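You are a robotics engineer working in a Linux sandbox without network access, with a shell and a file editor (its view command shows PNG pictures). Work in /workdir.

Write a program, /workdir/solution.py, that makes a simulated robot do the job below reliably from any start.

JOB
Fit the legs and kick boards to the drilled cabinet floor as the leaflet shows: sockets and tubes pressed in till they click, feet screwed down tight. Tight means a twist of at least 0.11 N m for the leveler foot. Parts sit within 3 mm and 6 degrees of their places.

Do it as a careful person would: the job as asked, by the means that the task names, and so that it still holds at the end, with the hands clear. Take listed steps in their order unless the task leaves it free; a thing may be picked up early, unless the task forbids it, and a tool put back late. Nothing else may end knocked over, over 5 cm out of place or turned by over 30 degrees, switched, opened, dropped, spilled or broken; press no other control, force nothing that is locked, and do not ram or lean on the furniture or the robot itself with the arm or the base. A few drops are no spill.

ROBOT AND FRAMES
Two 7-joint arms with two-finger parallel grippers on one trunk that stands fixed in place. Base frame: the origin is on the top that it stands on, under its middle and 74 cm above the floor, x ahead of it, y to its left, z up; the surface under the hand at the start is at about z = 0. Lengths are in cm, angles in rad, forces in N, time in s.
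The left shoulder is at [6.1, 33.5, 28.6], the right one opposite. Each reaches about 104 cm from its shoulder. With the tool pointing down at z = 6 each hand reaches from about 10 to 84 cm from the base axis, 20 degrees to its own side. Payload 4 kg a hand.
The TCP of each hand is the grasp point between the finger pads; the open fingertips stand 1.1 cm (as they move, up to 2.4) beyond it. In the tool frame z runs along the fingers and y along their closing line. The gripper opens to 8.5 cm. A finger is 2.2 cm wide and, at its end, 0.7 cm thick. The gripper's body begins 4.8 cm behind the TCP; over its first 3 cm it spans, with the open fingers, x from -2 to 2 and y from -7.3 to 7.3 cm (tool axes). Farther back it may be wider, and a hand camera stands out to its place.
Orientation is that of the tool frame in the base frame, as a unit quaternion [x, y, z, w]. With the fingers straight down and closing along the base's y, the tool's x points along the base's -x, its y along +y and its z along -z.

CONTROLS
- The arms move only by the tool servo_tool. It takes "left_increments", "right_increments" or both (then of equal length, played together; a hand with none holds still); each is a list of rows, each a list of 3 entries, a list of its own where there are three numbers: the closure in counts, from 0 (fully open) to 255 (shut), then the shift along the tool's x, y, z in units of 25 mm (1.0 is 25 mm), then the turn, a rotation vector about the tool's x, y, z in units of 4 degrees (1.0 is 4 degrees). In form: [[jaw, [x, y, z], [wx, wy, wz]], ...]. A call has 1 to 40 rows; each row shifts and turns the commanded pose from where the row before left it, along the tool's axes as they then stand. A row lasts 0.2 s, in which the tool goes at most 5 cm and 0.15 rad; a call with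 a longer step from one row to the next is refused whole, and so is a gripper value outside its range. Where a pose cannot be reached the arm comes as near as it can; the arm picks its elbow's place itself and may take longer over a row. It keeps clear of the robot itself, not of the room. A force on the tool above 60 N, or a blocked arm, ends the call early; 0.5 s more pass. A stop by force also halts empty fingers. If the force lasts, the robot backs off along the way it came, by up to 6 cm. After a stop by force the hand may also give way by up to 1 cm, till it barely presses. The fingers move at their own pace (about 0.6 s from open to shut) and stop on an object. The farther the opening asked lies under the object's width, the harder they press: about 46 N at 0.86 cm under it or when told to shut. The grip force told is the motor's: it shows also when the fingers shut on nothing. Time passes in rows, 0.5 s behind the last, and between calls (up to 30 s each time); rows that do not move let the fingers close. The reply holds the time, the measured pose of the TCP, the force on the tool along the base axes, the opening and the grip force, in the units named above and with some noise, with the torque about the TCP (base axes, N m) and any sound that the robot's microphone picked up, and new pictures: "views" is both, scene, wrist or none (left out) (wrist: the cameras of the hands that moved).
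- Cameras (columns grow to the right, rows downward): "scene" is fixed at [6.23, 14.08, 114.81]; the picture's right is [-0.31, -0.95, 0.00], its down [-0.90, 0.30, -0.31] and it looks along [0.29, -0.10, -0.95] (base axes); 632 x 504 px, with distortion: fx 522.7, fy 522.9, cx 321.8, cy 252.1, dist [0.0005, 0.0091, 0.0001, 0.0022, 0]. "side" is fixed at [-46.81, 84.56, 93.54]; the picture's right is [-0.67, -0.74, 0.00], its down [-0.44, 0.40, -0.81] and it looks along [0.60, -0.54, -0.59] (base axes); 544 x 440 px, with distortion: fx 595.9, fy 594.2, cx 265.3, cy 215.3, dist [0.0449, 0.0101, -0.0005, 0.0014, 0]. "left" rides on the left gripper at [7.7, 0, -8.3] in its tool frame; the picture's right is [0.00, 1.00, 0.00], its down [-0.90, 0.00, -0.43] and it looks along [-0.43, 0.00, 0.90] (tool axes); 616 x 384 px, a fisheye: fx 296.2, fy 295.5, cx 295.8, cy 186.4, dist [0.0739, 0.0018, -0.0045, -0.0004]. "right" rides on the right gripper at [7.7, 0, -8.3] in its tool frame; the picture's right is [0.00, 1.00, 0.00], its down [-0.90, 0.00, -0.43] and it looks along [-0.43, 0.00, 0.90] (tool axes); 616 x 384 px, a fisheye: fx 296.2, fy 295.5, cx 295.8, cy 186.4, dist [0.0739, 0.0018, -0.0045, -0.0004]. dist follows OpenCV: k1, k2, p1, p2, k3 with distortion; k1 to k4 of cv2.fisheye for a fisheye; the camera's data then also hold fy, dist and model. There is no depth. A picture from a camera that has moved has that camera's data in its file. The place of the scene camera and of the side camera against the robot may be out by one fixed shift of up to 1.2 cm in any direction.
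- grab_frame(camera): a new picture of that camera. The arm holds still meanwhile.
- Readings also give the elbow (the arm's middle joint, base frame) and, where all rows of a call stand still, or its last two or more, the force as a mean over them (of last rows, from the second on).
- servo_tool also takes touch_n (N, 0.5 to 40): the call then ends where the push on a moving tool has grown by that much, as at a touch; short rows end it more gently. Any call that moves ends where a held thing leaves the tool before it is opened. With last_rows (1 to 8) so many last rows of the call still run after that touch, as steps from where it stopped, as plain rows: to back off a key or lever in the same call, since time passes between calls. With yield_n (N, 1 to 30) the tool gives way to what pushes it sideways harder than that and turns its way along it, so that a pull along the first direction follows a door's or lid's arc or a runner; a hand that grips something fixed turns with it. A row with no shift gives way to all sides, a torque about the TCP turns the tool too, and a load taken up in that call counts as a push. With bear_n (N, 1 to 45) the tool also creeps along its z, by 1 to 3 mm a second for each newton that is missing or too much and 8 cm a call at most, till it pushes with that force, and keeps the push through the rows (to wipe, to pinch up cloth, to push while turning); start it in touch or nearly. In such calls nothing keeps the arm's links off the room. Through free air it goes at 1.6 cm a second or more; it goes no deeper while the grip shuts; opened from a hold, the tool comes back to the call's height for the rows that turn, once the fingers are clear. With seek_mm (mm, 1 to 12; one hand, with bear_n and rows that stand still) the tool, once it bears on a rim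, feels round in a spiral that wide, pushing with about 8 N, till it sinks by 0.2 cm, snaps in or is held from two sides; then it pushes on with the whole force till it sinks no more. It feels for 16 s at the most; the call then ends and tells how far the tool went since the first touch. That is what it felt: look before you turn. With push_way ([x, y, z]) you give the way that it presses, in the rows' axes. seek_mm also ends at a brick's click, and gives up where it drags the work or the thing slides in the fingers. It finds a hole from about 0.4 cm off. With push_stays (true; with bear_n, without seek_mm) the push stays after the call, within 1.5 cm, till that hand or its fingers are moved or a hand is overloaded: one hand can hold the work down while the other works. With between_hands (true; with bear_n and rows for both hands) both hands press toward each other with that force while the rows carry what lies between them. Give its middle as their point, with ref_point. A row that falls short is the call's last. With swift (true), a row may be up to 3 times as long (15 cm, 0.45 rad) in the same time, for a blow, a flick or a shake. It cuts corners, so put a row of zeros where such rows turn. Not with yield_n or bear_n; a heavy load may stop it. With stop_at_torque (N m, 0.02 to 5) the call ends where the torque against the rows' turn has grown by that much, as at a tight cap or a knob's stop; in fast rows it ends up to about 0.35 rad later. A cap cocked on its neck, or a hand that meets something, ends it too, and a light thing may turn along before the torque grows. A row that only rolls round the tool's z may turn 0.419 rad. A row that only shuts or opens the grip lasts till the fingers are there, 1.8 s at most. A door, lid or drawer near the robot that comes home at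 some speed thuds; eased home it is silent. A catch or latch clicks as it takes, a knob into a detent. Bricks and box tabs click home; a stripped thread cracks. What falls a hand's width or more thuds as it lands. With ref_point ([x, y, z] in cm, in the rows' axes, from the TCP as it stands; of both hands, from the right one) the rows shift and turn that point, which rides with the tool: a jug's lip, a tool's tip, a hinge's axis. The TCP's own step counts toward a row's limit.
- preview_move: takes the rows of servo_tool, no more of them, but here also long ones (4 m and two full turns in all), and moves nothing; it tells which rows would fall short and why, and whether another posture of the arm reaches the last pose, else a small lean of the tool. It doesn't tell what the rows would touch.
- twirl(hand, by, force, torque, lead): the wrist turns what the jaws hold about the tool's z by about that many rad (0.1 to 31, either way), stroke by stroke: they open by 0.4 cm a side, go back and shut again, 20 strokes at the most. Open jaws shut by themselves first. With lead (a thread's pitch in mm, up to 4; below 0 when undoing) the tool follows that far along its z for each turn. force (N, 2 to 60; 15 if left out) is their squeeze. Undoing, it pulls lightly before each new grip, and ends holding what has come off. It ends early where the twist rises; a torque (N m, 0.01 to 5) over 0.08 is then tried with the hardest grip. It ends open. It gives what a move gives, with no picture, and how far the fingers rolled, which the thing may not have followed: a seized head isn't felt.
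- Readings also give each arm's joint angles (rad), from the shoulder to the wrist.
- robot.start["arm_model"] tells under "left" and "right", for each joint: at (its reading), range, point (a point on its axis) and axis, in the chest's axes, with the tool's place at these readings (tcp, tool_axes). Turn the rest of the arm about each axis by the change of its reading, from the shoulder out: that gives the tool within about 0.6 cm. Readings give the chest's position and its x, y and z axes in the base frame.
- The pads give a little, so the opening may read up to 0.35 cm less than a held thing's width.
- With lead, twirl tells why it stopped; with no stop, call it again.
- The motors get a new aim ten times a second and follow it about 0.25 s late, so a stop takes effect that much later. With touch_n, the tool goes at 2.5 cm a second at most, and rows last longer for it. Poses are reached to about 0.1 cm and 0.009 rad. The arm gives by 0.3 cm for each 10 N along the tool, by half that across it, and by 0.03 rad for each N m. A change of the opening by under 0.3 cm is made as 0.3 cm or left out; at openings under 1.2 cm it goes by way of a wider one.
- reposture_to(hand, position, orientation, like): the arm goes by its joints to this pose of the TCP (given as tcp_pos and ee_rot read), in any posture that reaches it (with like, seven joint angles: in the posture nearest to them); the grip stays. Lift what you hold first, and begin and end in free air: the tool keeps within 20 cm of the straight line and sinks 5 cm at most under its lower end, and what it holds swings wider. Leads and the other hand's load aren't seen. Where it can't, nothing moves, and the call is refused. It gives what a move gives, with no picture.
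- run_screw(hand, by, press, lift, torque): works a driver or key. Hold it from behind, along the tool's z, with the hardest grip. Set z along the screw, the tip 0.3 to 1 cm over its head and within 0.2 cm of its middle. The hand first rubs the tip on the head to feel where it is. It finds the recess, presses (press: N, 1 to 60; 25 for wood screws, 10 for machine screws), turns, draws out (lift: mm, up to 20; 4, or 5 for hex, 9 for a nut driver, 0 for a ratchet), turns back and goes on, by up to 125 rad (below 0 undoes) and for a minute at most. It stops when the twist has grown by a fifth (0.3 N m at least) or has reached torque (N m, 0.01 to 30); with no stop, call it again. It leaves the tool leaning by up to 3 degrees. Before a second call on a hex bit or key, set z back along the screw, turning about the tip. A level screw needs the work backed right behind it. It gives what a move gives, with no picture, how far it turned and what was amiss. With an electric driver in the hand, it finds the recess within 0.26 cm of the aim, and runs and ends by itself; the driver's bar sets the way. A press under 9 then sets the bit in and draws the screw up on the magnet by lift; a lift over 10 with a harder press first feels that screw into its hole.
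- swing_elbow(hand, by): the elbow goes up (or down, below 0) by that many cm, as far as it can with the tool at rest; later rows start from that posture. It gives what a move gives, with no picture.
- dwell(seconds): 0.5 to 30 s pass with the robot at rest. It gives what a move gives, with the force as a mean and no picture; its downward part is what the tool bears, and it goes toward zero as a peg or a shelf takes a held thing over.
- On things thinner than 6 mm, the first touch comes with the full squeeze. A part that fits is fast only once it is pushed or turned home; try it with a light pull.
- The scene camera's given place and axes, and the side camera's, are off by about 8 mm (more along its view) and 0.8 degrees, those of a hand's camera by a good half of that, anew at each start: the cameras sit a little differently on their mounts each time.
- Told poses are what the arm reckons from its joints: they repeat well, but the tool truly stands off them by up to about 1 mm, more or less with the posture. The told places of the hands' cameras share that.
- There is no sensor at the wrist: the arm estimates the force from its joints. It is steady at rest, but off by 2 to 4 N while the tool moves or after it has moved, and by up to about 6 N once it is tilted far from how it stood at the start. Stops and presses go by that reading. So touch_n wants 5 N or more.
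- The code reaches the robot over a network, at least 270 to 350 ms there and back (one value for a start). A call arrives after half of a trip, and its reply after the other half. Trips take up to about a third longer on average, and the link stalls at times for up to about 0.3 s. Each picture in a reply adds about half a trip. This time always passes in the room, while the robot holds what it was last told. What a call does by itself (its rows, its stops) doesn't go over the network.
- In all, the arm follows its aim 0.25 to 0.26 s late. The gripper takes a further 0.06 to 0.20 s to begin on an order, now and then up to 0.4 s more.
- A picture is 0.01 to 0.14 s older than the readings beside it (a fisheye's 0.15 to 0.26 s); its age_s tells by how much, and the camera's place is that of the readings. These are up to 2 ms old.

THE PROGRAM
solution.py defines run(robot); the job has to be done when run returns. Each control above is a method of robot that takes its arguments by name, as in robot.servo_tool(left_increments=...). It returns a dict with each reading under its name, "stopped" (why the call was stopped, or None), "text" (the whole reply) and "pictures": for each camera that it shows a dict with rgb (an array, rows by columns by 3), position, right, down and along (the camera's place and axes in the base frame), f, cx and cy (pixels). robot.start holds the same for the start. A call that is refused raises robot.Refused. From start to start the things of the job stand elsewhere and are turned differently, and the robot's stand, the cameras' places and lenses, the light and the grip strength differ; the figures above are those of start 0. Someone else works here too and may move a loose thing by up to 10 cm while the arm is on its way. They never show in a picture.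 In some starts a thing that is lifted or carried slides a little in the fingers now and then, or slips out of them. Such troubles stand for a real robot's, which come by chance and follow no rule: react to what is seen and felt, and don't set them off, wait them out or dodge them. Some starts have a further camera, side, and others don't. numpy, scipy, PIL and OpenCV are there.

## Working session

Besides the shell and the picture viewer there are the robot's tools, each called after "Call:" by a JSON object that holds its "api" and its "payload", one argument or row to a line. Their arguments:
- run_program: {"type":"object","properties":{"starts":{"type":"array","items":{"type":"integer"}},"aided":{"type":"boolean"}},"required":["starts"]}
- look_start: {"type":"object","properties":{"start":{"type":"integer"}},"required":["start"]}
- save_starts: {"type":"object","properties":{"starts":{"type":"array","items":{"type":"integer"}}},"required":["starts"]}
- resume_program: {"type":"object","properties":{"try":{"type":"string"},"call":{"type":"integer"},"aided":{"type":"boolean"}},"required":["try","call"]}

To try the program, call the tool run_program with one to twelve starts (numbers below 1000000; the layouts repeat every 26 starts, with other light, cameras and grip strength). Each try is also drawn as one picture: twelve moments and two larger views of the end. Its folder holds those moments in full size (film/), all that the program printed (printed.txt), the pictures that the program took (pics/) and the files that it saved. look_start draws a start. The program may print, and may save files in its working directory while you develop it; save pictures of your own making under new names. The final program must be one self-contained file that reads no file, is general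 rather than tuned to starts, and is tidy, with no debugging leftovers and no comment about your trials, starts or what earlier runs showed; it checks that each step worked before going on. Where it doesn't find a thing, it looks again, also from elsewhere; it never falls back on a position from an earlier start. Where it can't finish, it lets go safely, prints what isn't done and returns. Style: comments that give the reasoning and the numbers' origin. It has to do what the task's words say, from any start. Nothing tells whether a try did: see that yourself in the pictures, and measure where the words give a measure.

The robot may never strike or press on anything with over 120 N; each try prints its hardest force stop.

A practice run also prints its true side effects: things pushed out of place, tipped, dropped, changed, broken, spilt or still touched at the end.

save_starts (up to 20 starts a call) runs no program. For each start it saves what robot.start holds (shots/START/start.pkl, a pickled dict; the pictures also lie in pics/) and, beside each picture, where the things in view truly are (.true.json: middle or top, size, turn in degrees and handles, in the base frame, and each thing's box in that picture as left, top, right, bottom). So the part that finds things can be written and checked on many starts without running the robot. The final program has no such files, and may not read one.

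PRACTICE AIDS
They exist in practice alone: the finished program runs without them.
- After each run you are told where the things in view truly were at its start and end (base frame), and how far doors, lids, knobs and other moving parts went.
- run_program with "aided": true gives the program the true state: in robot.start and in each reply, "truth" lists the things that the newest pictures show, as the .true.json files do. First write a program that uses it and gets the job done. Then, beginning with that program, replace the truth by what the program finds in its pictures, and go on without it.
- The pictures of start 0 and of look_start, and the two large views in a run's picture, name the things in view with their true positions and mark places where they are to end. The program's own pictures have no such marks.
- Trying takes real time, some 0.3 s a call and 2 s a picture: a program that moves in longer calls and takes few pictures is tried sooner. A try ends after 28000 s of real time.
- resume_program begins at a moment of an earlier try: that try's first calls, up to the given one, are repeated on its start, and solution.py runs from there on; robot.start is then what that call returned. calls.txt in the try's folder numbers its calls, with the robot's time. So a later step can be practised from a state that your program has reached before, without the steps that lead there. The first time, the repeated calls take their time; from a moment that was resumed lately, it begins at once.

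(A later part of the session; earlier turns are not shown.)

```bash
cd /workdir && wc -l src/*.py && cat build.sh res.sh lg.sh && cat solution.py
```

```text
   15 src/p0_head.py
  240 src/p1_shapes.py
  118 src/p2_arm.py
  394 src/p3_vision.py
  253 src/p4_motion.py
  154 src/p5_plan.py
  225 src/p6_bench.py
  311 src/p7_job.py
 1710 total
#!/bin/sh
cd /workdir; cat src/p*.py > core.py; python3 -c "import core"
#!/bin/sh
# res.sh folder n : make solution.py resume from a checkpoint
cat > /workdir/solution.py <<EOF
import sys; sys.path.insert(0,'/workdir')
import dev, core
def run(robot): dev.main(robot$( [ -n "$1" ] && echo ", resume=('$1', $2)"))
EOF
#!/bin/sh
# lg.sh run from-pattern [n]: compact log
sed -n "/$2/,\$p" runs/$1/log.txt | sed -e 's/the force on the tool changed by as much as was asked.*/TOUCH/' -e 's/  */ /g' -e 's/\[ /[/g' -e 's/ \]/]/g' | head -${3:-100} | cut -c1-${4:-230}
import sys; sys.path.insert(0,'/workdir')
import dev, core
def run(robot): dev.main(robot, resume=('012_start7', 219))
```

```bash
cd /workdir && cat src/p0_head.py src/p1_shapes.py src/p2_arm.py
```

```text
"""Fit legs and kick boards to a drilled cabinet floor with a two-armed robot.

The leaflet's order is kept: sockets, tubes, long board, corner connector, short board, feet.
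Lengths are in cm, angles in rad, forces in N; poses are 4 x 4 matrices in the base frame.
"""
import functools
import itertools
import math
from collections import namedtuple

import cv2
import numpy as np
from scipy.sparse.csgraph import dijkstra
from scipy.spatial.transform import Rotation


# ======================================================================== poses and solids

X, Y, Z = np.eye(3)
DEG = math.pi / 180


def shift(v):
    """The pose(s) that shift by v."""
    v = np.asarray(v, float)
    pose = np.tile(np.eye(4), v.shape[:-1] + (1, 1))
    pose[..., :3, 3] = v
    return pose


def turn(axis, angle):
    """The pose(s) that turn about a unit axis through the origin."""
    k = np.cross(np.eye(3), axis)
    angle = np.asarray(angle, float)[..., None, None]
    pose = np.tile(np.eye(4), angle.shape[:-2] + (1, 1))
    pose[..., :3, :3] += np.sin(angle) * k + (1 - np.cos(angle)) * (k @ k)
    return pose


def twist(shift_and_rotvec):
    """The pose of a shift and a rotation vector."""
    pose = shift(shift_and_rotvec[:3])
    pose[:3, :3] = Rotation.from_rotvec(shift_and_rotvec[3:]).as_matrix()
    return pose


def flat(x, y, yaw, z=0.0):
    return shift([x, y, z]) @ turn(Z, yaw)


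def inv(pose):
    return np.linalg.inv(pose)


def place(pose):
    return pose[..., :3, 3]


def heading(pose):
    return math.atan2(pose[1, 0], pose[0, 0])


def carry(pose, points):
    """Points (n x 3) under a pose or under each of several."""
    return np.asarray(points) @ np.swapaxes(pose[..., :3, :3], -1, -2) + pose[..., None, :3, 3]


def length(v):
    return np.linalg.norm(v, axis=-1)


def unit(v):
    return v / np.maximum(length(v), 1e-9)[..., None]


def apart(a, b):
    """Distance and angle between two poses."""
    return length(place(a) - place(b)), Rotation.from_matrix(a[:3, :3].T @ b[:3, :3]).magnitude()


def between(a, b, share):
    """The pose at that share of the straight way from a to b."""
    rotvec = Rotation.from_matrix(a[:3, :3].T @ b[:3, :3]).as_rotvec()
    return shift(share * (place(b) - place(a))) @ a @ twist([0, 0, 0, *(share * rotvec)])


class Solid(namedtuple("Solid", "pose half round")):
    """A box or (round) a cylinder along its z, by its middle and half sizes."""

    def moved(self, pose):
        return Solid(pose @ self.pose, self.half, self.round)

    def grown(self, by):
        return Solid(self.pose, self.half + by, self.round)

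    def distance(self, points):
        """Signed distance of points from the surface."""
        local = np.abs((points - place(self.pose)) @ self.pose[:3, :3])
        if self.round:
            over = np.stack([np.hypot(local[:, 0], local[:, 1]), local[:, 2]], 1) - self.half[1:]
        else:
            over = local - self.half
        return length(np.maximum(over, 0)) + np.minimum(over.max(1), 0)

    def hides(self, eye, points):
        """Which points the solid hides from the eye."""
        o = (eye - place(self.pose)) @ self.pose[:3, :3]
        d = (points - eye) @ self.pose[:3, :3] + 1e-9
        a, b = (-self.half - o) / d, (self.half - o) / d
        enter, leave = np.minimum(a, b).max(1), np.maximum(a, b).min(1)
        if self.round:
            dd = d[:, 0] ** 2 + d[:, 1] ** 2
            middle = -(d[:, :2] @ o[:2]) / dd
            chord = np.sqrt(np.maximum(middle ** 2 - (o[:2] @ o[:2] - self.half[0] ** 2) / dd, 0))
            enter, leave = np.maximum(enter, middle - chord), np.minimum(leave, middle + chord)
        return (enter < leave) & (enter < 1) & (leave > 0)

    def pieces(self):
        """The solid cut into pieces that are short enough to look straight in a fisheye picture."""
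        counts = np.ceil(self.half / 5).astype(int)
        if self.round:
            counts[:2] = 1
        half = self.half / counts
        return [Solid(self.pose @ shift((2 * np.array(index) + 1) * half - self.half), half, self.round)
                for index in np.ndindex(*counts)]

    def corners(self):
        """Points whose hull is the solid."""
        if self.round:
            around = np.arange(16) * math.pi / 8
            local = [(math.cos(a), math.sin(a), z) for z in (-1, 1) for a in around]
        else:
            local = list(itertools.product((-1, 1), repeat=3))
        return carry(self.pose, local * self.half)


def box(x0, x1, y0, y1, z0, z1):
    low, high = np.array([x0, y0, z0], float), np.array([x1, y1, z1], float)
    return Solid(shift((low + high) / 2), np.abs(high - low) / 2, False)


def cylinder(radius, z0, z1, x=0.0, y=0.0):
    return Solid(shift([x, y, (z0 + z1) / 2]), np.array([radius, radius, (z1 - z0) / 2]), True)


def gaps(points, radii, solids, far=3.0):
    """The least gap, up to `far`, between each set of balls (n x m x 3) and the solids."""
    points, radii = points.reshape(-1, 3), np.broadcast_to(radii, points.shape[:-1])
    count, radii = radii.shape, radii.ravel()
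    gap = np.full(len(points), far)
    x, y, low = points[:, 0].copy(), points[:, 1].copy(), points[:, 2] - radii - far
    for solid in solids:
        extent = np.abs(solid.pose[:3, :3]) @ solid.half
        middle = place(solid.pose)
        near = np.flatnonzero(low < middle[2] + extent[2])
        near = near[np.abs(y[near] - middle[1]) < extent[1] + far + radii[near]]
        near = near[np.abs(x[near] - middle[0]) < extent[0] + far + radii[near]]
        if len(near):
            gap[near] = np.minimum(gap[near], solid.distance(points[near]) - radii[near])
    return gap.reshape(count).min(-1)


# ======================================================================== the kit and the bench
# Sizes were measured in calibrated hand-camera pictures and by touch. Each part's origin lies in
# the middle of the end that goes down, with z up as the part is fitted.

FLOOR_TOP = 1.8
HOLES = [(-9.5, -7.5), (9.5, -7.5), (-9.5, 7.5), (9.5, 7.5)]    # the front is the floor's -y side
CLIP_OUT = 3.9                       # from a board's middle plane to the axes of its clips
CLIPS = {"long board": ((-10.6, 8.4), 3.4, 4.6), "short board": ((-6.4, 8.6), 4.8, 6.0)}   # x, z, z


def board_shape(kind, half_length):
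    along, z0, z1 = CLIPS[kind]
    return ([box(-half_length, half_length, -0.6, 0.6, 0, 9)]
            + [box(x - 0.75, x + 0.75, 0.6, CLIP_OUT - 1.7, z0, z1) for x in along]
            + [cylinder(1.85, z0, z1, x, CLIP_OUT) for x in along])


SHAPES = {
    "floor": [box(-15, 15, -13, 13, 0, FLOOR_TOP)],
    "socket": [cylinder(0.7, 0, 1.2), cylinder(2.8, 1.2, 1.6), cylinder(1.88, 1.6, 4.2)],
    "tube": [cylinder(1.4, 0.12, 8.98), cylinder(1.06, 0, 9.1)],     # bevelled ends, one with a bore
    "foot": [cylinder(0.9, 0, 2.0), cylinder(2.4, 2.0, 3.4)],
    "long board": board_shape("long board", 13.6),
    "short board": board_shape("short board", 11.6),
    # A square core with two channels, open toward +x and +y, between fins.
    "connector": [box(-0.9, 0.9, -0.9, 0.9, 0, 9),
                  box(0.9, 1.7, -0.9, -0.7, 0, 9), box(0.9, 1.7, 0.7, 0.9, 0, 9),
                  box(-0.9, -0.7, 0.9, 1.7, 0, 9), box(0.7, 0.9, 0.9, 1.7, 0, 9)],
    "racks": [box(-16, 16, y - 2.25, y + 2.25, 0, top) for y, top in ((8, 1.4), (0, 1.4), (-7.5, 1.8))],
    # The leaflet leans back from its lower edge (the origin) on a stand behind it.
    "leaflet": [box(0, 31.2, -21, 21, -0.1, 0.1).moved(turn(Y, -60 * DEG)), box(0, 17, -21, 21, 0, 0.2)],
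}
ROUND = ("socket", "tube", "foot")
BOARDS = ("long board", "short board")

# The places in the floor's frame, as the leaflet's view from above has them.
CORNER = (HOLES[0][0] - CLIP_OUT, HOLES[0][1] - CLIP_OUT)
SEATS = {
    "socket": [shift([x, y, 0.6]) for x, y in HOLES],
    "tube": [shift([x, y, 2.3]) for x, y in HOLES],
    "foot": [shift([x, y, 9.8]) for x, y in HOLES],
    "long board": [flat(1.1, CORNER[1], 0, FLOOR_TOP)],
    "short board": [flat(CORNER[0], 1.1, -math.pi / 2, FLOOR_TOP)],
    "connector": [flat(*CORNER, 0, FLOOR_TOP)],
}

# The robot's camera post (foot, plate, leaning pole) and the two columns that carry the arms.
POST = [cylinder(5.3, 0, 7), cylinder(4, 7, 11), box(-13, 8, -3.2, 3.2, 9, 13),
        cylinder(2.4, 0, 100).moved(shift([0, 0, 11]) @ turn(Y, -15.5 * DEG))]
COLUMNS = {side: [cylinder(4.9, 0, 28, 6, y), box(-1, 6, y - 3.6, y + 3.6, 0, 9)]
           for side, y in (("left", 33), ("right", -33))}


class Thing:
    """A part or a piece of furniture; a fitted part has a seat, its pose in the floor's frame."""

    def __init__(self, kind, pose, seat=None):
        self.kind, self.pose, self.seat = kind, pose, seat
        self.score = 0.0             # how well it matched the pictures
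        self.checked = False         # of a tube: its open end is known
        self.home = False            # it is fitted for good: clicked in, screwed tight
        self.lost = False            # it has left the fingers, to a place not yet known
        self.tried = []              # tool poses in which a hand has gone for it

    def solids(self):
        return [solid.moved(self.pose) for solid in SHAPES[self.kind]]

    def middle(self):
        return place(self.pose @ shift([0, 0, height(self.kind) / 2]))


def solids_of(things):
    return [solid for thing in things for solid in thing.solids()]


def height(kind):
    return max(solid.pose[2, 3] + solid.half[2] for solid in SHAPES[kind])


def balls(kind):
    """Small balls all over a part, to check its way while it is carried."""
    points = []
    for solid in SHAPES[kind]:
        steps = [np.linspace(-h, h, 2 + int(h)) for h in solid.half]
        if solid.round:
            around = np.arange(8) * math.pi / 4
            local = [(solid.half[0] * math.cos(a), solid.half[0] * math.sin(a), z)
                     for a in around for z in steps[2]]
        else:
            local = list(itertools.product(*steps))
        points.append(carry(solid.pose, local))
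    return np.vstack(points)


# ======================================================================== the robot's geometry

FULL_OPENING = 8.5
DOWN = turn(Y, math.pi)              # fingers down, the camera on the side of -x
# The hand camera in the tool frame: x to the picture's right, y down it, z along the view.
CAMERA = shift([7.7, 0, -8.3]) @ turn(Y, -math.asin(0.43)) @ turn(Z, math.pi / 2)


def tip_reach(opening):
    """How far the fingertips stand beyond the TCP: they swing on 5.67 cm links (fitted to touches)."""
    return math.sqrt(5.67 ** 2 - (max(opening, 1.1) / 2 - 0.55) ** 2) - 3.2


def pad_balls(opening):
    """The finger pads (2.2 x 0.7 x 3.8 cm) in the tool frame, as rows of x, y, z, radius."""
    y, tip = opening / 2, tip_reach(opening)
    one = [(x, y + 0.35, tip - back, 0.35) for x in (-0.75, 0, 0.75) for back in (0.35, 1.1, 2.0, 3.0)]
    one += [(x, y + out, tip, 0) for x in (-1.1, 1.1) for out in (0, 0.7)]
    return np.vstack([one, np.multiply(one, [1, -1, 1, 1])])


def body_balls(opening):
    """The rest of the hand likewise: links, palm, hand camera and the wrist's sensor housing."""
    y, tip = opening / 2, tip_reach(opening)
    knuckle, root = np.array([y + 2.2, tip - 5.0]), np.array([5.2 + y / 4, -8.4])
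    hinge, pivot = np.array([y + 0.7, tip - 4.6]), np.array([1.3, -7.6])
    one = [(0, y + 0.65, tip - 2.6, 0.7)]
    one += [(x, y + 1.1, tip - 3.8, 0.9) for x in (-0.5, 0.5)]
    one += [(x, *(knuckle + s * (root - knuckle)), 1.1) for x in (-0.5, 0.5) for s in (0, 0.35, 0.7, 1)]
    one += [(x, *(hinge + s * (pivot - hinge)), 1.0) for x in (-1, 1) for s in (0, 0.4, 0.8)]
    one += [(0, 2.0, -8.6, 2.6), (0, 4.2, -8.8, 1.7), (6.2, 2.8, -18.2, 2.2)]
    middle = [(0, 0, -10.8, 4.0), (0, 0, -14, 4.2), (5, 0, -11.5, 1.8), (8.2, 0, -9.4, 3.0),
              (6.2, 0, -18.2, 2.4)]
    return np.vstack([one, np.multiply(one, [1, -1, 1, 1]), middle])


class Chain:
    """One arm's kinematics, from the model that the robot tells."""

    def __init__(self, start, side):
        model, chest = start["arm_model"][side], np.array(start["chest position"])
        self.limits = np.array(model["range"])
        self.axes, self.points = unit(np.array(model["axis"])), np.array(model["point"]) + chest
        self.tool = shift(np.array(model["tcp"]) + chest)
        self.tool[:3, :3] = Rotation.from_matrix(np.transpose(model["tool_axes"])).as_matrix()
        # Refer all to zero readings, where the arm stands straight up with axes along z and y.
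        self.tool, self.points, self.axes = self.forward(-np.array(model["at"]))
        self.signs = np.sign(self.axes.sum(1))

    def forward(self, q):
        """The tool's pose, and a point and the axis of each joint."""
        q = np.asarray(q, float)
        link = np.tile(np.eye(4), q.shape[:-1] + (1, 1))
        points, axes = [], []
        for i, (point, axis) in enumerate(zip(self.points, self.axes)):
            points.append(link[..., :3, :3] @ point + place(link))
            axes.append(link[..., :3, :3] @ axis)
            link = link @ turn(axis, q[..., i])
            link[..., :3, 3] = points[-1] - link[..., :3, :3] @ point
        return link @ self.tool, np.stack(points, -2), np.stack(axes, -2)

    def follow(self, q, pose, steps=3):
        """Joints for a nearby pose by the least change, as the robot's servo finds them."""
        for _ in range(steps):
            tool, points, axes = self.forward(q)
            lever = np.cross(axes, place(tool)[..., None, :] - points)
            rows = np.concatenate([lever / 30, axes], -1)      # 30 cm count as much as 1 rad
            off = pose[..., :3, :3] @ np.swapaxes(tool[..., :3, :3], -1, -2)
            spin = (off - np.swapaxes(off, -1, -2))[..., [2, 0, 1], [1, 2, 0]] / 2
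            error = np.concatenate([(place(pose) - place(tool)) / 30, spin], -1)[..., None]
            q = q + (rows @ np.linalg.solve(np.swapaxes(rows, -1, -2) @ rows + 1e-3 * np.eye(6), error))[..., 0]
        return q

    def postures(self, poses):
        """Joints (n x 14 x 7) for n tool poses: seven leans of the elbow, the wrist bent either way.

        The closed form is that of a ball shoulder and a ball wrist; NaN where there is none.
        """
        upper, fore = self.points[3, 2] - self.points[1, 2], self.points[5, 2] - self.points[3, 2]
        shoulder = np.array([*self.points[0, :2], self.points[1, 2]])
        aside = self.points[2, 1] - self.points[0, 1], self.points[4, 1] - self.points[2, 1]
        wrist = (place(poses) - (self.tool[2, 3] - self.points[5, 2]) * poses[:, :3, 2] - shoulder)[:, None]
        q3 = np.array([0, -0.5, 0.5, -1.0, 1.0, -1.5, 1.5]) + 0 * wrist[..., 0]
        sideways = 0.0
        with np.errstate(invalid="ignore"):
            for _ in range(3):      # the links' small side offsets, by iteration
                square = (wrist ** 2).sum(-1) - aside[1] ** 2 - 2 * aside[0] * sideways + aside[0] ** 2
                q4 = np.arccos((square - upper ** 2 - fore ** 2) / (2 * upper * fore)) + 0 * q3
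                sideways = fore * np.sin(q4) * np.sin(q3) + aside[1] * np.cos(q3) + aside[0]
            ahead = fore * np.sin(q4) * np.cos(q3) - aside[1] * np.sin(q3)
            out = np.sqrt(wrist[..., 0] ** 2 + wrist[..., 1] ** 2 - sideways ** 2)
            q1 = np.arctan2(wrist[..., 1], wrist[..., 0]) - np.arctan2(sideways, out)
            q2 = np.arctan2(out, wrist[..., 2]) - np.arctan2(ahead, upper + fore * np.cos(q4))
            arm = turn(Z, q1) @ turn(Y, q2) @ turn(Z, q3) @ turn(Y, q4)
            rest = np.swapaxes(arm[..., :3, :3], -1, -2) @ poses[:, None, :3, :3] @ self.tool[:3, :3].T
            q5, q6 = np.arctan2(rest[..., 1, 2], rest[..., 0, 2]), np.arccos(rest[..., 2, 2])
            q7 = np.arctan2(rest[..., 2, 1], -rest[..., 2, 0])
            q = np.concatenate([np.stack([q1, q2, q3, q4, q5, q6, q7], -1),
                                np.stack([q1, q2, q3, q4, q5 + math.pi, -q6, q7 + math.pi], -1)], 1)
            return (q * self.signs + math.pi) % (2 * math.pi) - math.pi

    def room(self, q):
        """How far the joint nearest to its end is from it."""
        return np.minimum(q - self.limits[:, 0], self.limits[:, 1] - q).min(-1)

    # Balls along the links, as shares of the way from one joint's point to another's.
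    LINKS = np.array([(1, 3, 0, 7.0), (1, 3, 0.2, 6.3), (1, 3, 0.4, 5.3), (1, 3, 0.6, 5.3), (1, 3, 0.8, 6.3),
                      (3, 5, 0, 7.0), (3, 5, 0.22, 5.8), (3, 5, 0.44, 4.6), (3, 5, 0.63, 4.6),
                      (3, 5, 0.82, 5.2), (5, 6, 0, 5.8), (5, 6, 0.3, 5.0), (5, 6, 0.58, 4.3),
                      (5, 6, 0.82, 4.3)])

    def link_balls(self, q):
        """Middles and radii of the balls that cover the arm from the shoulder to the hand."""
        points = self.forward(q)[1]
        a, b = points[..., self.LINKS[:, 0].astype(int), :], points[..., self.LINKS[:, 1].astype(int), :]
        return a + self.LINKS[:, 2:3] * (b - a), self.LINKS[:, 3]
```

```bash
cd /workdir && cat src/p3_vision.py
```

```text
# ======================================================================== pictures

# Ranges of warmth, greenness and lightness against the table's, as measured on the things: all that is
# grey, black or white lies 0.5 below the table in warmth, the blue label 1.1.
GREY = ((-0.75, -0.27), (-1, 0.03))
TINTS = {"socket": (*GREY, (-9, 0.0)), "foot": (*GREY, (-1.3, 0.15)), "tube": (*GREY, (-0.65, 0.8)),
         "connector": (*GREY, (-0.1, 9)), "floor": ((-9, -0.27), (-1, 0.03), (0.1, 9)),
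         "label": ((-9, -0.75), (-1, 1), (-0.8, 9)), "leaflet": ((-9, -0.22), (-1, 1), (-0.5, 9)),
         "racks": ((-0.25, 9), (0.025, 1), (0.05, 9)), "table": ((-0.2, 9), (-1, 1), (-9, 9)),
         "clip": (*GREY, (-9, 0.2)),
         **{board: ((-9, -0.25), (0.05, 1), (-9, 9)) for board in BOARDS}}

CELL = 0.5
CELLS = np.stack(np.meshgrid(np.arange(-25, 90, CELL), np.arange(-130, 90, CELL), indexing="ij"), -1)


class View:
    """A hand camera's picture, with the robot as it stood then."""

    def __init__(self, picture, arm, arms):
        self.arm, self.rgb = arm, picture["rgb"].astype(np.float32)
        self.told = shift(picture["position"])
        self.told[:3, :3] = Rotation.from_matrix(
            np.transpose([picture["right"], picture["down"], picture["along"]])).as_matrix()
        self.focal = np.array([picture["f"], picture["fy"]])
        self.centre, self.bend = np.array([picture["cx"], picture["cy"]]), np.array(picture["dist"])
        # How far off the robot is in each pixel; the own finger pads are drawn exactly.
        self.depth = np.full(self.rgb.shape[:2], 999, np.float32)
        self.depth[-28:] = 0                     # the palm
        y, tip = arm.width / 2, tip_reach(arm.width)
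        self.pads = [box(-1.2, 1.2, s * (y - 0.08), s * (y + 0.85), tip - 4.2, tip + 0.1).moved(arm.tool)
                     for s in (-1, 1)]
        for other in arms:
            middles, radii = other.balls()
            for middle, radius in zip(middles, radii):
                if other is not arm or radius > 0.5:
                    self.paint_ball(middle, radius + (0.15 if radius < 3 else 0.5))
        for solid in POST + COLUMNS["left"] + COLUMNS["right"]:
            for piece in solid.pieces():
                self.paint(self.depth, piece.grown(0.3))
        # Colours are logarithms of ratios, which shadows hardly change, and are taken against the
        # table's: that is the commonest warm colour in the middle of the bench.
        red, green, blue = np.moveaxis(np.log(cv2.GaussianBlur(self.rgb, (0, 0), 0.8) + 8), 2, 0)
        colours = np.dstack([red - blue, green - (red + blue) / 2, (red + green + blue) / 3])
        pixels = self.pixels(np.dstack([CELLS, 0 * CELLS[..., 0]])[length(CELLS - [30, 0]) < 45])[None, ::3]
        bench = self.sample(colours, pixels)[0][self.sample(self.depth, pixels)[0] == 999]
        bench = bench[bench[:, 0] > 0.2]
        colours -= np.median(bench, 0) if len(bench) > 20 else (0.5, 0, 4.5)
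        self.warm, self.green, light = np.moveaxis(colours, 2, 0)
        bare = (self.warm > -0.15).astype(np.float32)
        self.light = light - cv2.blur(light * bare, (91, 91)) / (cv2.blur(bare, (91, 91)) + 0.1)
        self.tints = {}

    @property
    def pose(self):
        return self.told @ self.arm.mount

    def pixels(self, points):
        """Where points show, by OpenCV's fisheye model."""
        local = (points - place(self.pose)) @ self.pose[:3, :3]
        out = np.maximum(np.hypot(local[..., 0], local[..., 1]), 1e-9)
        angle = np.minimum(np.arctan2(out, local[..., 2]), 1.5)
        bent = angle * np.polyval([*self.bend[::-1], 1], angle ** 2)
        return local[..., :2] * (bent / out)[..., None] * self.focal + self.centre

    def sample(self, image, pixels, outside=0.0):
        """The image's values at pixels (n x m x 2)."""
        return cv2.remap(image, pixels.astype(np.float32), None, cv2.INTER_LINEAR,
                         borderValue=(outside,) * 4)

    def tint(self, kind):
        """How well each pixel has the kind's colour, from 0 to 1."""
        if kind not in self.tints:
            ranges = zip((self.warm, self.green, self.light), TINTS[kind], (0.15, 0.04, 0.3))
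            self.tints[kind] = np.prod([np.clip(0.5 + np.minimum(image - low, high - image) / soft, 0, 1)
                                        for image, (low, high), soft in ranges], 0)
        return self.tints[kind]

    def paint_outline(self, depth, points, distance):
        pixels = self.pixels(points)
        if ((points - place(self.pose)) @ self.pose[:3, 2]).min() > 0:
            layer = np.full_like(depth, 999)
            cv2.fillConvexPoly(layer, cv2.convexHull(np.round(pixels).astype(np.int32)), float(distance))
            np.minimum(depth, layer, out=depth)

    def paint(self, depth, solid):
        """Enter a solid in a map of depths, at the distance of its middle."""
        self.paint_outline(depth, solid.corners(), length(place(solid.pose) - place(self.pose)))

    def paint_ball(self, middle, radius):
        ray = middle - place(self.pose)
        distance = length(ray)
        if distance > 1.1 * radius:
            across = unit(np.cross(ray, self.pose[:3, 0] + 0.01))
            around = np.arange(12)[:, None] * math.pi / 6
            ring = np.cos(around) * across + np.sin(around) * np.cross(unit(ray), across)
            self.paint_outline(self.depth, middle + ring * radius / math.sqrt(1 - (radius / distance) ** 2),
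                               distance - radius)

    def shows(self, points, solids):
        """Which points are in the picture and hidden neither by the robot nor by the solids."""
        eye, pixels = place(self.pose), self.pixels(points)
        seen = self.sample(self.depth, np.round(pixels)[None])[0] > length(points - eye)
        seen &= (pixels > 2).all(1) & (pixels < np.array(self.depth.shape[::-1]) - 3).all(1)
        middle = points.mean(0)
        spread, ray = length(points - middle).max(), middle - eye
        for solid in solids + self.pads:
            offset = place(solid.pose) - eye
            aside = offset - np.clip(offset @ ray / (ray @ ray), 0, 1) * ray
            if seen.any() and length(aside) < spread + length(solid.half):
                seen &= ~solid.hides(eye, points)
        return seen


# ---------------------------------------------------------------- coarse search by colour

def evidence(kind, views, known, heights):
    """For each height a map over the table: the share of the views that show the kind's colour there."""
    total, weight = np.zeros((2, len(heights), *CELLS.shape[:2]), np.float32)
    for view in views:
        depth, tint = view.depth.copy(), view.tint(kind)
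        for solid in view.pads + [piece for solid in known for piece in solid.pieces()]:
            view.paint(depth, solid)
        for i, z in enumerate(heights):
            points = np.dstack([CELLS, np.full(CELLS.shape[:2], z)])
            pixels, distance = view.pixels(points), length(points - place(view.pose))
            # Near views count more; what is known is neither a find nor the bare table.
            sharp = (view.sample(depth, np.round(pixels)) > distance + 3) * (45 / distance) ** 3
            total[i] += sharp * view.sample(tint, pixels)
            weight[i] += sharp
    return total / (weight + 0.1)


def guesses(kind, rest, yaws, views, known, count, where=True):
    """The likeliest poses of a kind in one way of resting: its colour inside, none just around it."""
    solids = Thing(kind, rest).solids()
    corners = np.vstack([solid.corners() for solid in solids])
    top, reach = corners[:, 2].max(), int((length(corners[:, :2]).max() + 2) / CELL)
    heights = {"connector": [top - 0.3], "leaflet": [0.1]}.get(
        kind, [top - 1] if top < 5 else [0.3 * top, 0.8 * top])
    maps = evidence(kind, views, known, heights)
    steps = np.arange(-reach, reach + 1) * CELL
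    best, best_yaw = np.full((2, *CELLS.shape[:2]), -9.0)
    for yaw in yaws:
        score = 0
        for z, chart in zip(heights, maps):
            points = carry(turn(Z, -yaw), np.stack(np.meshgrid(steps, steps, z, indexing="ij"), -1).reshape(-1, 3))
            distance = np.min([solid.distance(points) for solid in solids], 0).reshape(len(steps), -1)
            inside, around = distance < 0, (distance > 0.8) & (distance < 2)
            score = score + cv2.filter2D(chart, -1, inside / inside.sum() - 0.6 * around / around.sum())
        best_yaw[score > best] = yaw
        best = np.maximum(best, score)
    poses, best = [], np.where(where, best, -9)
    for _ in range(count):
        cell = np.unravel_index(best.argmax(), best.shape)
        if best[cell] < 0.2 * len(heights):
            break
        poses.append(flat(*CELLS[cell], best_yaw[cell]) @ rest)
        best[length(CELLS - CELLS[cell]) < max(3, 0.4 * reach * CELL)] = -9
    return poses


# ---------------------------------------------------------------- exact poses from edges

# Circles that show as edges besides those of the solids.
MARKS = {"floor": [cylinder(0.72, FLOOR_TOP, FLOOR_TOP, x, y) for x, y in HOLES],
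         "socket": [cylinder(1.5, 4.2, 4.2)]}


@functools.cache
def creases(kind):
    """Points on a kind's fixed edges, and the edges' directions."""
    points, ways = [], []
    for solid in SHAPES[kind] + MARKS.get(kind, []):
        if solid.round:
            around = np.arange(24) * math.pi / 12
            ring = np.c_[np.cos(around), np.sin(around), 0 * around]
            for z in {-solid.half[2], solid.half[2]}:
                points.append(carry(solid.pose, ring * solid.half[0] + z * Z))
                ways.append(np.cross(Z, ring) @ solid.pose[:3, :3].T)
            continue
        for axis, a, b in itertools.product(range(3), (-1, 1), (-1, 1)):
            # The connector's long sides mirror the table and are faint; its ends tell more.
            count = min(round(4 * math.sqrt(solid.half[axis])), 3 if kind == "connector" else 99)
            along = (np.arange(count) + 0.5) / count * 2 - 1
            local = np.roll(np.c_[along, a + 0 * along, b + 0 * along], axis, 1)
            points.append(carry(solid.pose, local * solid.half))
            ways.append(np.tile(solid.pose[:3, axis], (count, 1)))
    points, ways = np.vstack(points), np.vstack(ways)
    if kind == "connector":         # where two of its solids join flush there is no edge
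        first = np.roll(ways, 1, 1)
        filled = sum(np.min([solid.distance(points + 0.03 * (a * first + b * np.cross(ways, first)))
                             for solid in SHAPES[kind]], 0) < 0 for a in (-1, 1) for b in (-1, 1))
        return points[filled % 2 == 1], ways[filled % 2 == 1]
    there = (points[:, 1] < CLIP_OUT + 0.9) | (kind not in BOARDS)      # the clips are open behind
    return points[there], ways[there]


def outline(thing, eye):
    """The creases of a thing, and the lines where its cylinders turn away from the eye."""
    points, ways = creases(thing.kind)
    points, ways = [carry(thing.pose, points)], [ways @ thing.pose[:3, :3].T]
    for solid in thing.solids():
        x, y, _ = carry(inv(solid.pose), [eye])[0]
        radius, count = solid.half[0], int(solid.half[2] * 3)
        if solid.round and count and math.hypot(x, y) > radius:
            for sign in (-1, 1):
                angle = math.atan2(y, x) + sign * math.acos(radius / math.hypot(x, y))
                along = ((np.arange(count) + 0.5) / count * 2 - 1) * solid.half[2]
                points.append(carry(solid.pose, along[:, None] * Z + radius * turn(Z, angle)[:3, 0]))
                ways.append(np.tile(solid.pose[:3, 2], (count, 1)))
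    return np.vstack(points), np.vstack(ways)


Edges = namedtuple("Edges", "points pull miss strength")


def edges(thing, view, solids, reach):
    """Look for the thing's edges up to `reach` pixels from where they should show.

    Gives the points, the pixels that each moves across its edge per cm of shift (pull), the pixels
    by which the edge was found off (miss), and how clear it is, from 0 to 1.
    """
    points, ways = outline(thing, place(view.pose))
    seen = view.shows(points, solids + [solid.grown(-0.04) for solid in thing.solids()])
    points, ways = points[seen], ways[seen]
    if not len(points):
        return Edges(points, points, np.zeros(0), np.zeros(0))
    pixels = view.pixels(points)
    slope = (view.pixels(points[:, None] + 0.01 * np.eye(3)) - pixels[:, None]) / 0.01
    along = unit(np.einsum("ni,nij->nj", ways, slope))
    across = along[:, ::-1] * [-1, 1]
    steps = np.arange(-2 * reach - 4, 2 * reach + 5) / 2
    line = pixels[:, None] + steps[:, None] * across[:, None]
    colours = np.mean([view.sample(view.rgb, line + k * along[:, None]) for k in (-1, 0, 1)], 0)
    step = length(colours[:, 3:] - colours[:, :-3])
    contrast = step / ((colours[:, 3:] + colours[:, :-3]).mean(2) / 2 + 25)
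    steps = (steps[3:] + steps[:-3])[1:-1] / 2
    before, here, after = step[:, :-2], step[:, 1:-1], step[:, 2:]
    clear = np.clip(contrast[:, 1:-1] / 0.2 - 0.25, 0, 1) * ((here >= before) & (here > after))
    rows = np.arange(len(points))
    best = ((clear + 0.5 * contrast[:, 1:-1] * (clear > 0)) * np.exp(-(steps / reach) ** 2)).argmax(1)
    before, here, after = before[rows, best], here[rows, best], after[rows, best]
    miss = steps[best] + np.clip(0.25 * (after - before) / np.maximum(2 * here - before - after, 1e-6), -0.5, 0.5)
    return Edges(points, np.einsum("nij,nj->ni", slope, across), miss, clear[rows, best])


def levers(found, frame):
    """Pixels of miss per unit of shift and of turn along the axes of a frame."""
    return np.c_[found.pull @ frame[:3, :3], np.cross(found.points - place(frame), found.pull) @ frame[:3, :3]]


def fit(thing, views, solids, spread, frame=None, reach=6, mounts=(), riders=()):
    """Move a thing onto its edges in the views; its riders go along, and their edges count too.

    `spread` is how far it may be off in shift and turn along the frame's axes (the base's, about its
    middle, if none is given). The camera mounts of the arms given are fitted with it. Gives the share
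    of its edges that then show where they should.
    """
    frame = shift(thing.middle()) if frame is None else frame
    group = {member: member.pose for member in (thing, *riders)}
    starts = [arm.mount for arm in mounts]
    spread = np.concatenate([spread] + [[0.6] * 3 + [0.012] * 3] * len(mounts)) + 1e-6
    change = np.zeros(len(spread))

    def cover(member):
        return solids + [solid for other in group if other is not member for solid in other.solids()]

    for reach in [max(2, round(reach * share)) for share in (1, 1, 0.7, 0.5, 0.35, 0.2, 0.2)]:
        rows, misses, weights = [], [], []
        for view, member in itertools.product(views, group):
            found = edges(member, view, cover(member), reach)
            rows.append(np.hstack([levers(found, frame)]
                                  + [-levers(found, view.pose) * (arm is view.arm) for arm in mounts]))
            misses.append(found.miss)
            weights.append(found.strength)
        rows, misses, weights = np.vstack(rows), np.concatenate(misses), np.concatenate(weights)
        step = np.zeros(len(spread))
        for _ in range(4):          # least squares in which far edges lose their say
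            weighed = rows.T * weights / (1 + ((misses - rows @ step) / (0.3 * reach)) ** 2) ** 2
            step = np.linalg.solve(weighed @ rows + np.diag(spread ** -2.0), weighed @ misses - change / spread ** 2)
        change += step
        for member, start in group.items():
            member.pose = frame @ twist(change[:6]) @ inv(frame) @ start
        for i, arm in enumerate(mounts):
            arm.mount = starts[i] @ twist(change[6 * i + 6:6 * i + 12])
    return support([edges(member, view, cover(member), 3) for view, member in itertools.product(views, group)])


def support(found):
    """The share of edges that show within about a pixel and 0.05 cm of their places."""
    return (sum((f.strength * np.exp(-(f.miss / (0.9 + 0.05 * length(f.pull))) ** 2)).sum() for f in found)
            / (sum(len(f.miss) for f in found) + 5))


# ---------------------------------------------------------------- finding things

def resting(kind, tilt, axis=Y):
    """The pose of a kind that lies on the table with its middle over the origin, tilted by degrees."""
    pose = turn(axis, tilt * DEG) @ shift([0, 0, -height(kind) / 2])
    return shift([0, 0, -min(solid.corners()[:, 2].min() for solid in Thing(kind, pose).solids())]) @ pose


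def spun(pose, kind, count):
    """A pose turned about the upright through the thing's middle, in `count` equal steps."""
    middle = shift(Thing(kind, pose).middle())
    return list(middle @ turn(Z, np.arange(count) * 2 * math.pi / count) @ inv(middle) @ pose)


def best_views(thing, views, solids, count=6):
    """The views that show most of a thing from nearest by."""
    points = carry(thing.pose, balls(thing.kind))
    worth = [view.shows(points, solids).mean() / length(thing.middle() - place(view.pose)) ** 2 for view in views]
    return [views[i] for i in np.argsort(worth)[::-1][:count] if worth[i] > 0]


def shade(points, views, solids, image):
    """The mean of image(view) at the points, in all views that show them."""
    values = [view.sample(image(view), view.pixels(points)[None])[0][view.shows(points, solids)] for view in views]
    return np.concatenate(values).sum() / max(1, sum(map(len, values)))


def colouring(thing, views, solids):
    """How well the thing has its kind's colour, from 0 to 1."""
    body = max(thing.solids(), key=lambda solid: solid.half.prod())
    points = carry(body.pose, list(itertools.product((-0.55, 0, 0.55), repeat=3)) * body.half)
    if thing.kind == "connector":    # only its upper face does not mirror the table
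        points[:, 2] = body.corners()[:, 2].max()
    match = shade(points, views, solids, lambda view: view.tint(thing.kind))
    if thing.kind in BOARDS:         # the grey stems of its clips tell which way it faces
        stems = np.array([place(stem.pose @ shift([x, y, stem.half[2]]))
                          for stem in thing.solids()[1:3] for x in (-0.3, 0.3) for y in (0, 0.5)])
        match *= 0.5 + 0.5 * shade(stems, views, solids + [body], lambda view: view.tint("clip"))
    return match


def settle(kind, poses, views, solids, reach=6):
    """The best fit of a kind from several first poses at about one place, as a thing with a score."""
    things = [Thing(kind, pose) for pose in poses]
    views = best_views(things[0], views, solids)
    for thing in things:
        # Sockets and feet wobble on their narrow ends by up to 6 degrees.
        lean = {"socket": 0.06, "foot": 0.06, "tube": 0.015}.get(kind, 0)
        match = fit(thing, views, solids, [1, 1, 0.05 + lean, lean, lean, 0.3], reach=reach) if views else 0
        thing.score = match and match * colouring(thing, views, solids)
    return max(things, key=lambda thing: thing.score)


def variants(thing):
    """Poses at a thing's place that look much alike in a coarse search."""
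    if thing.kind == "socket":       # it stands on its peg, or leans on peg and flange
        leaning = shift(thing.middle() * [1, 1, 0]) @ resting("socket", 29)
        return [shift(thing.middle() - [0, 0, 2.1])] + spun(leaning, "socket", 6)
    return spun(thing.pose, thing.kind, {"connector": 12, "tube": 1, "foot": 1}.get(thing.kind, 2))


def overlap(a, b):
    points = carry(a.pose, balls(a.kind))
    points += 0.35 * (a.middle() - points)
    return min(solid.distance(points).min() for solid in b.solids()) < -0.1


def hiding(things):
    """Solids that hide what lies behind the things, but not the edges of what touches them."""
    return [solid.grown(-min(0.1, solid.half.min() / 2)) for solid in solids_of(things)]


def search(kinds, views, known):
    """The best new things for a list of kinds (one each), of which none stands in another."""
    solids, taken = hiding(known), solids_of(thing for thing in known if thing.kind != "racks")
    table = cv2.blur(evidence("table", views, taken, [0])[0], (25, 25)) > 0.35     # over 12 cm each way
    found = []
    for kind in set(kinds):
        for tilt, step in RESTS[kind]:
            yaws = np.arange(0, 180, step) * DEG
            for pose in guesses(kind, resting(kind, tilt), yaws, views, taken, 2 * kinds.count(kind) + 6,
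                                table | (kind in BOARDS)):
                thing = settle(kind, [pose], views, solids, 6 if kind in ROUND else 10)
                if thing.score > (0.08 if kind in BOARDS else 0.2):
                    found.append(max(thing, settle(kind, variants(thing), views, solids), key=lambda t: t.score))
    chosen, wanted = [], list(kinds)
    for thing in sorted(found, key=lambda t: -t.score):
        if thing.kind in wanted and thing.score > 0.25 and not any(overlap(thing, other) for other in chosen):
            chosen.append(thing)
            wanted.remove(thing.kind)
    if chosen and wanted:            # what stands close beside a find shows better once that is known
        chosen += search(wanted, views, known + chosen)
    return chosen


RESTS = {"socket": [(0, 180)], "foot": [(0, 180)], "tube": [(0, 180), (90, 10)], "connector": [(0, 180)],
         **{kind: [(0, 5)] for kind in BOARDS}}
```

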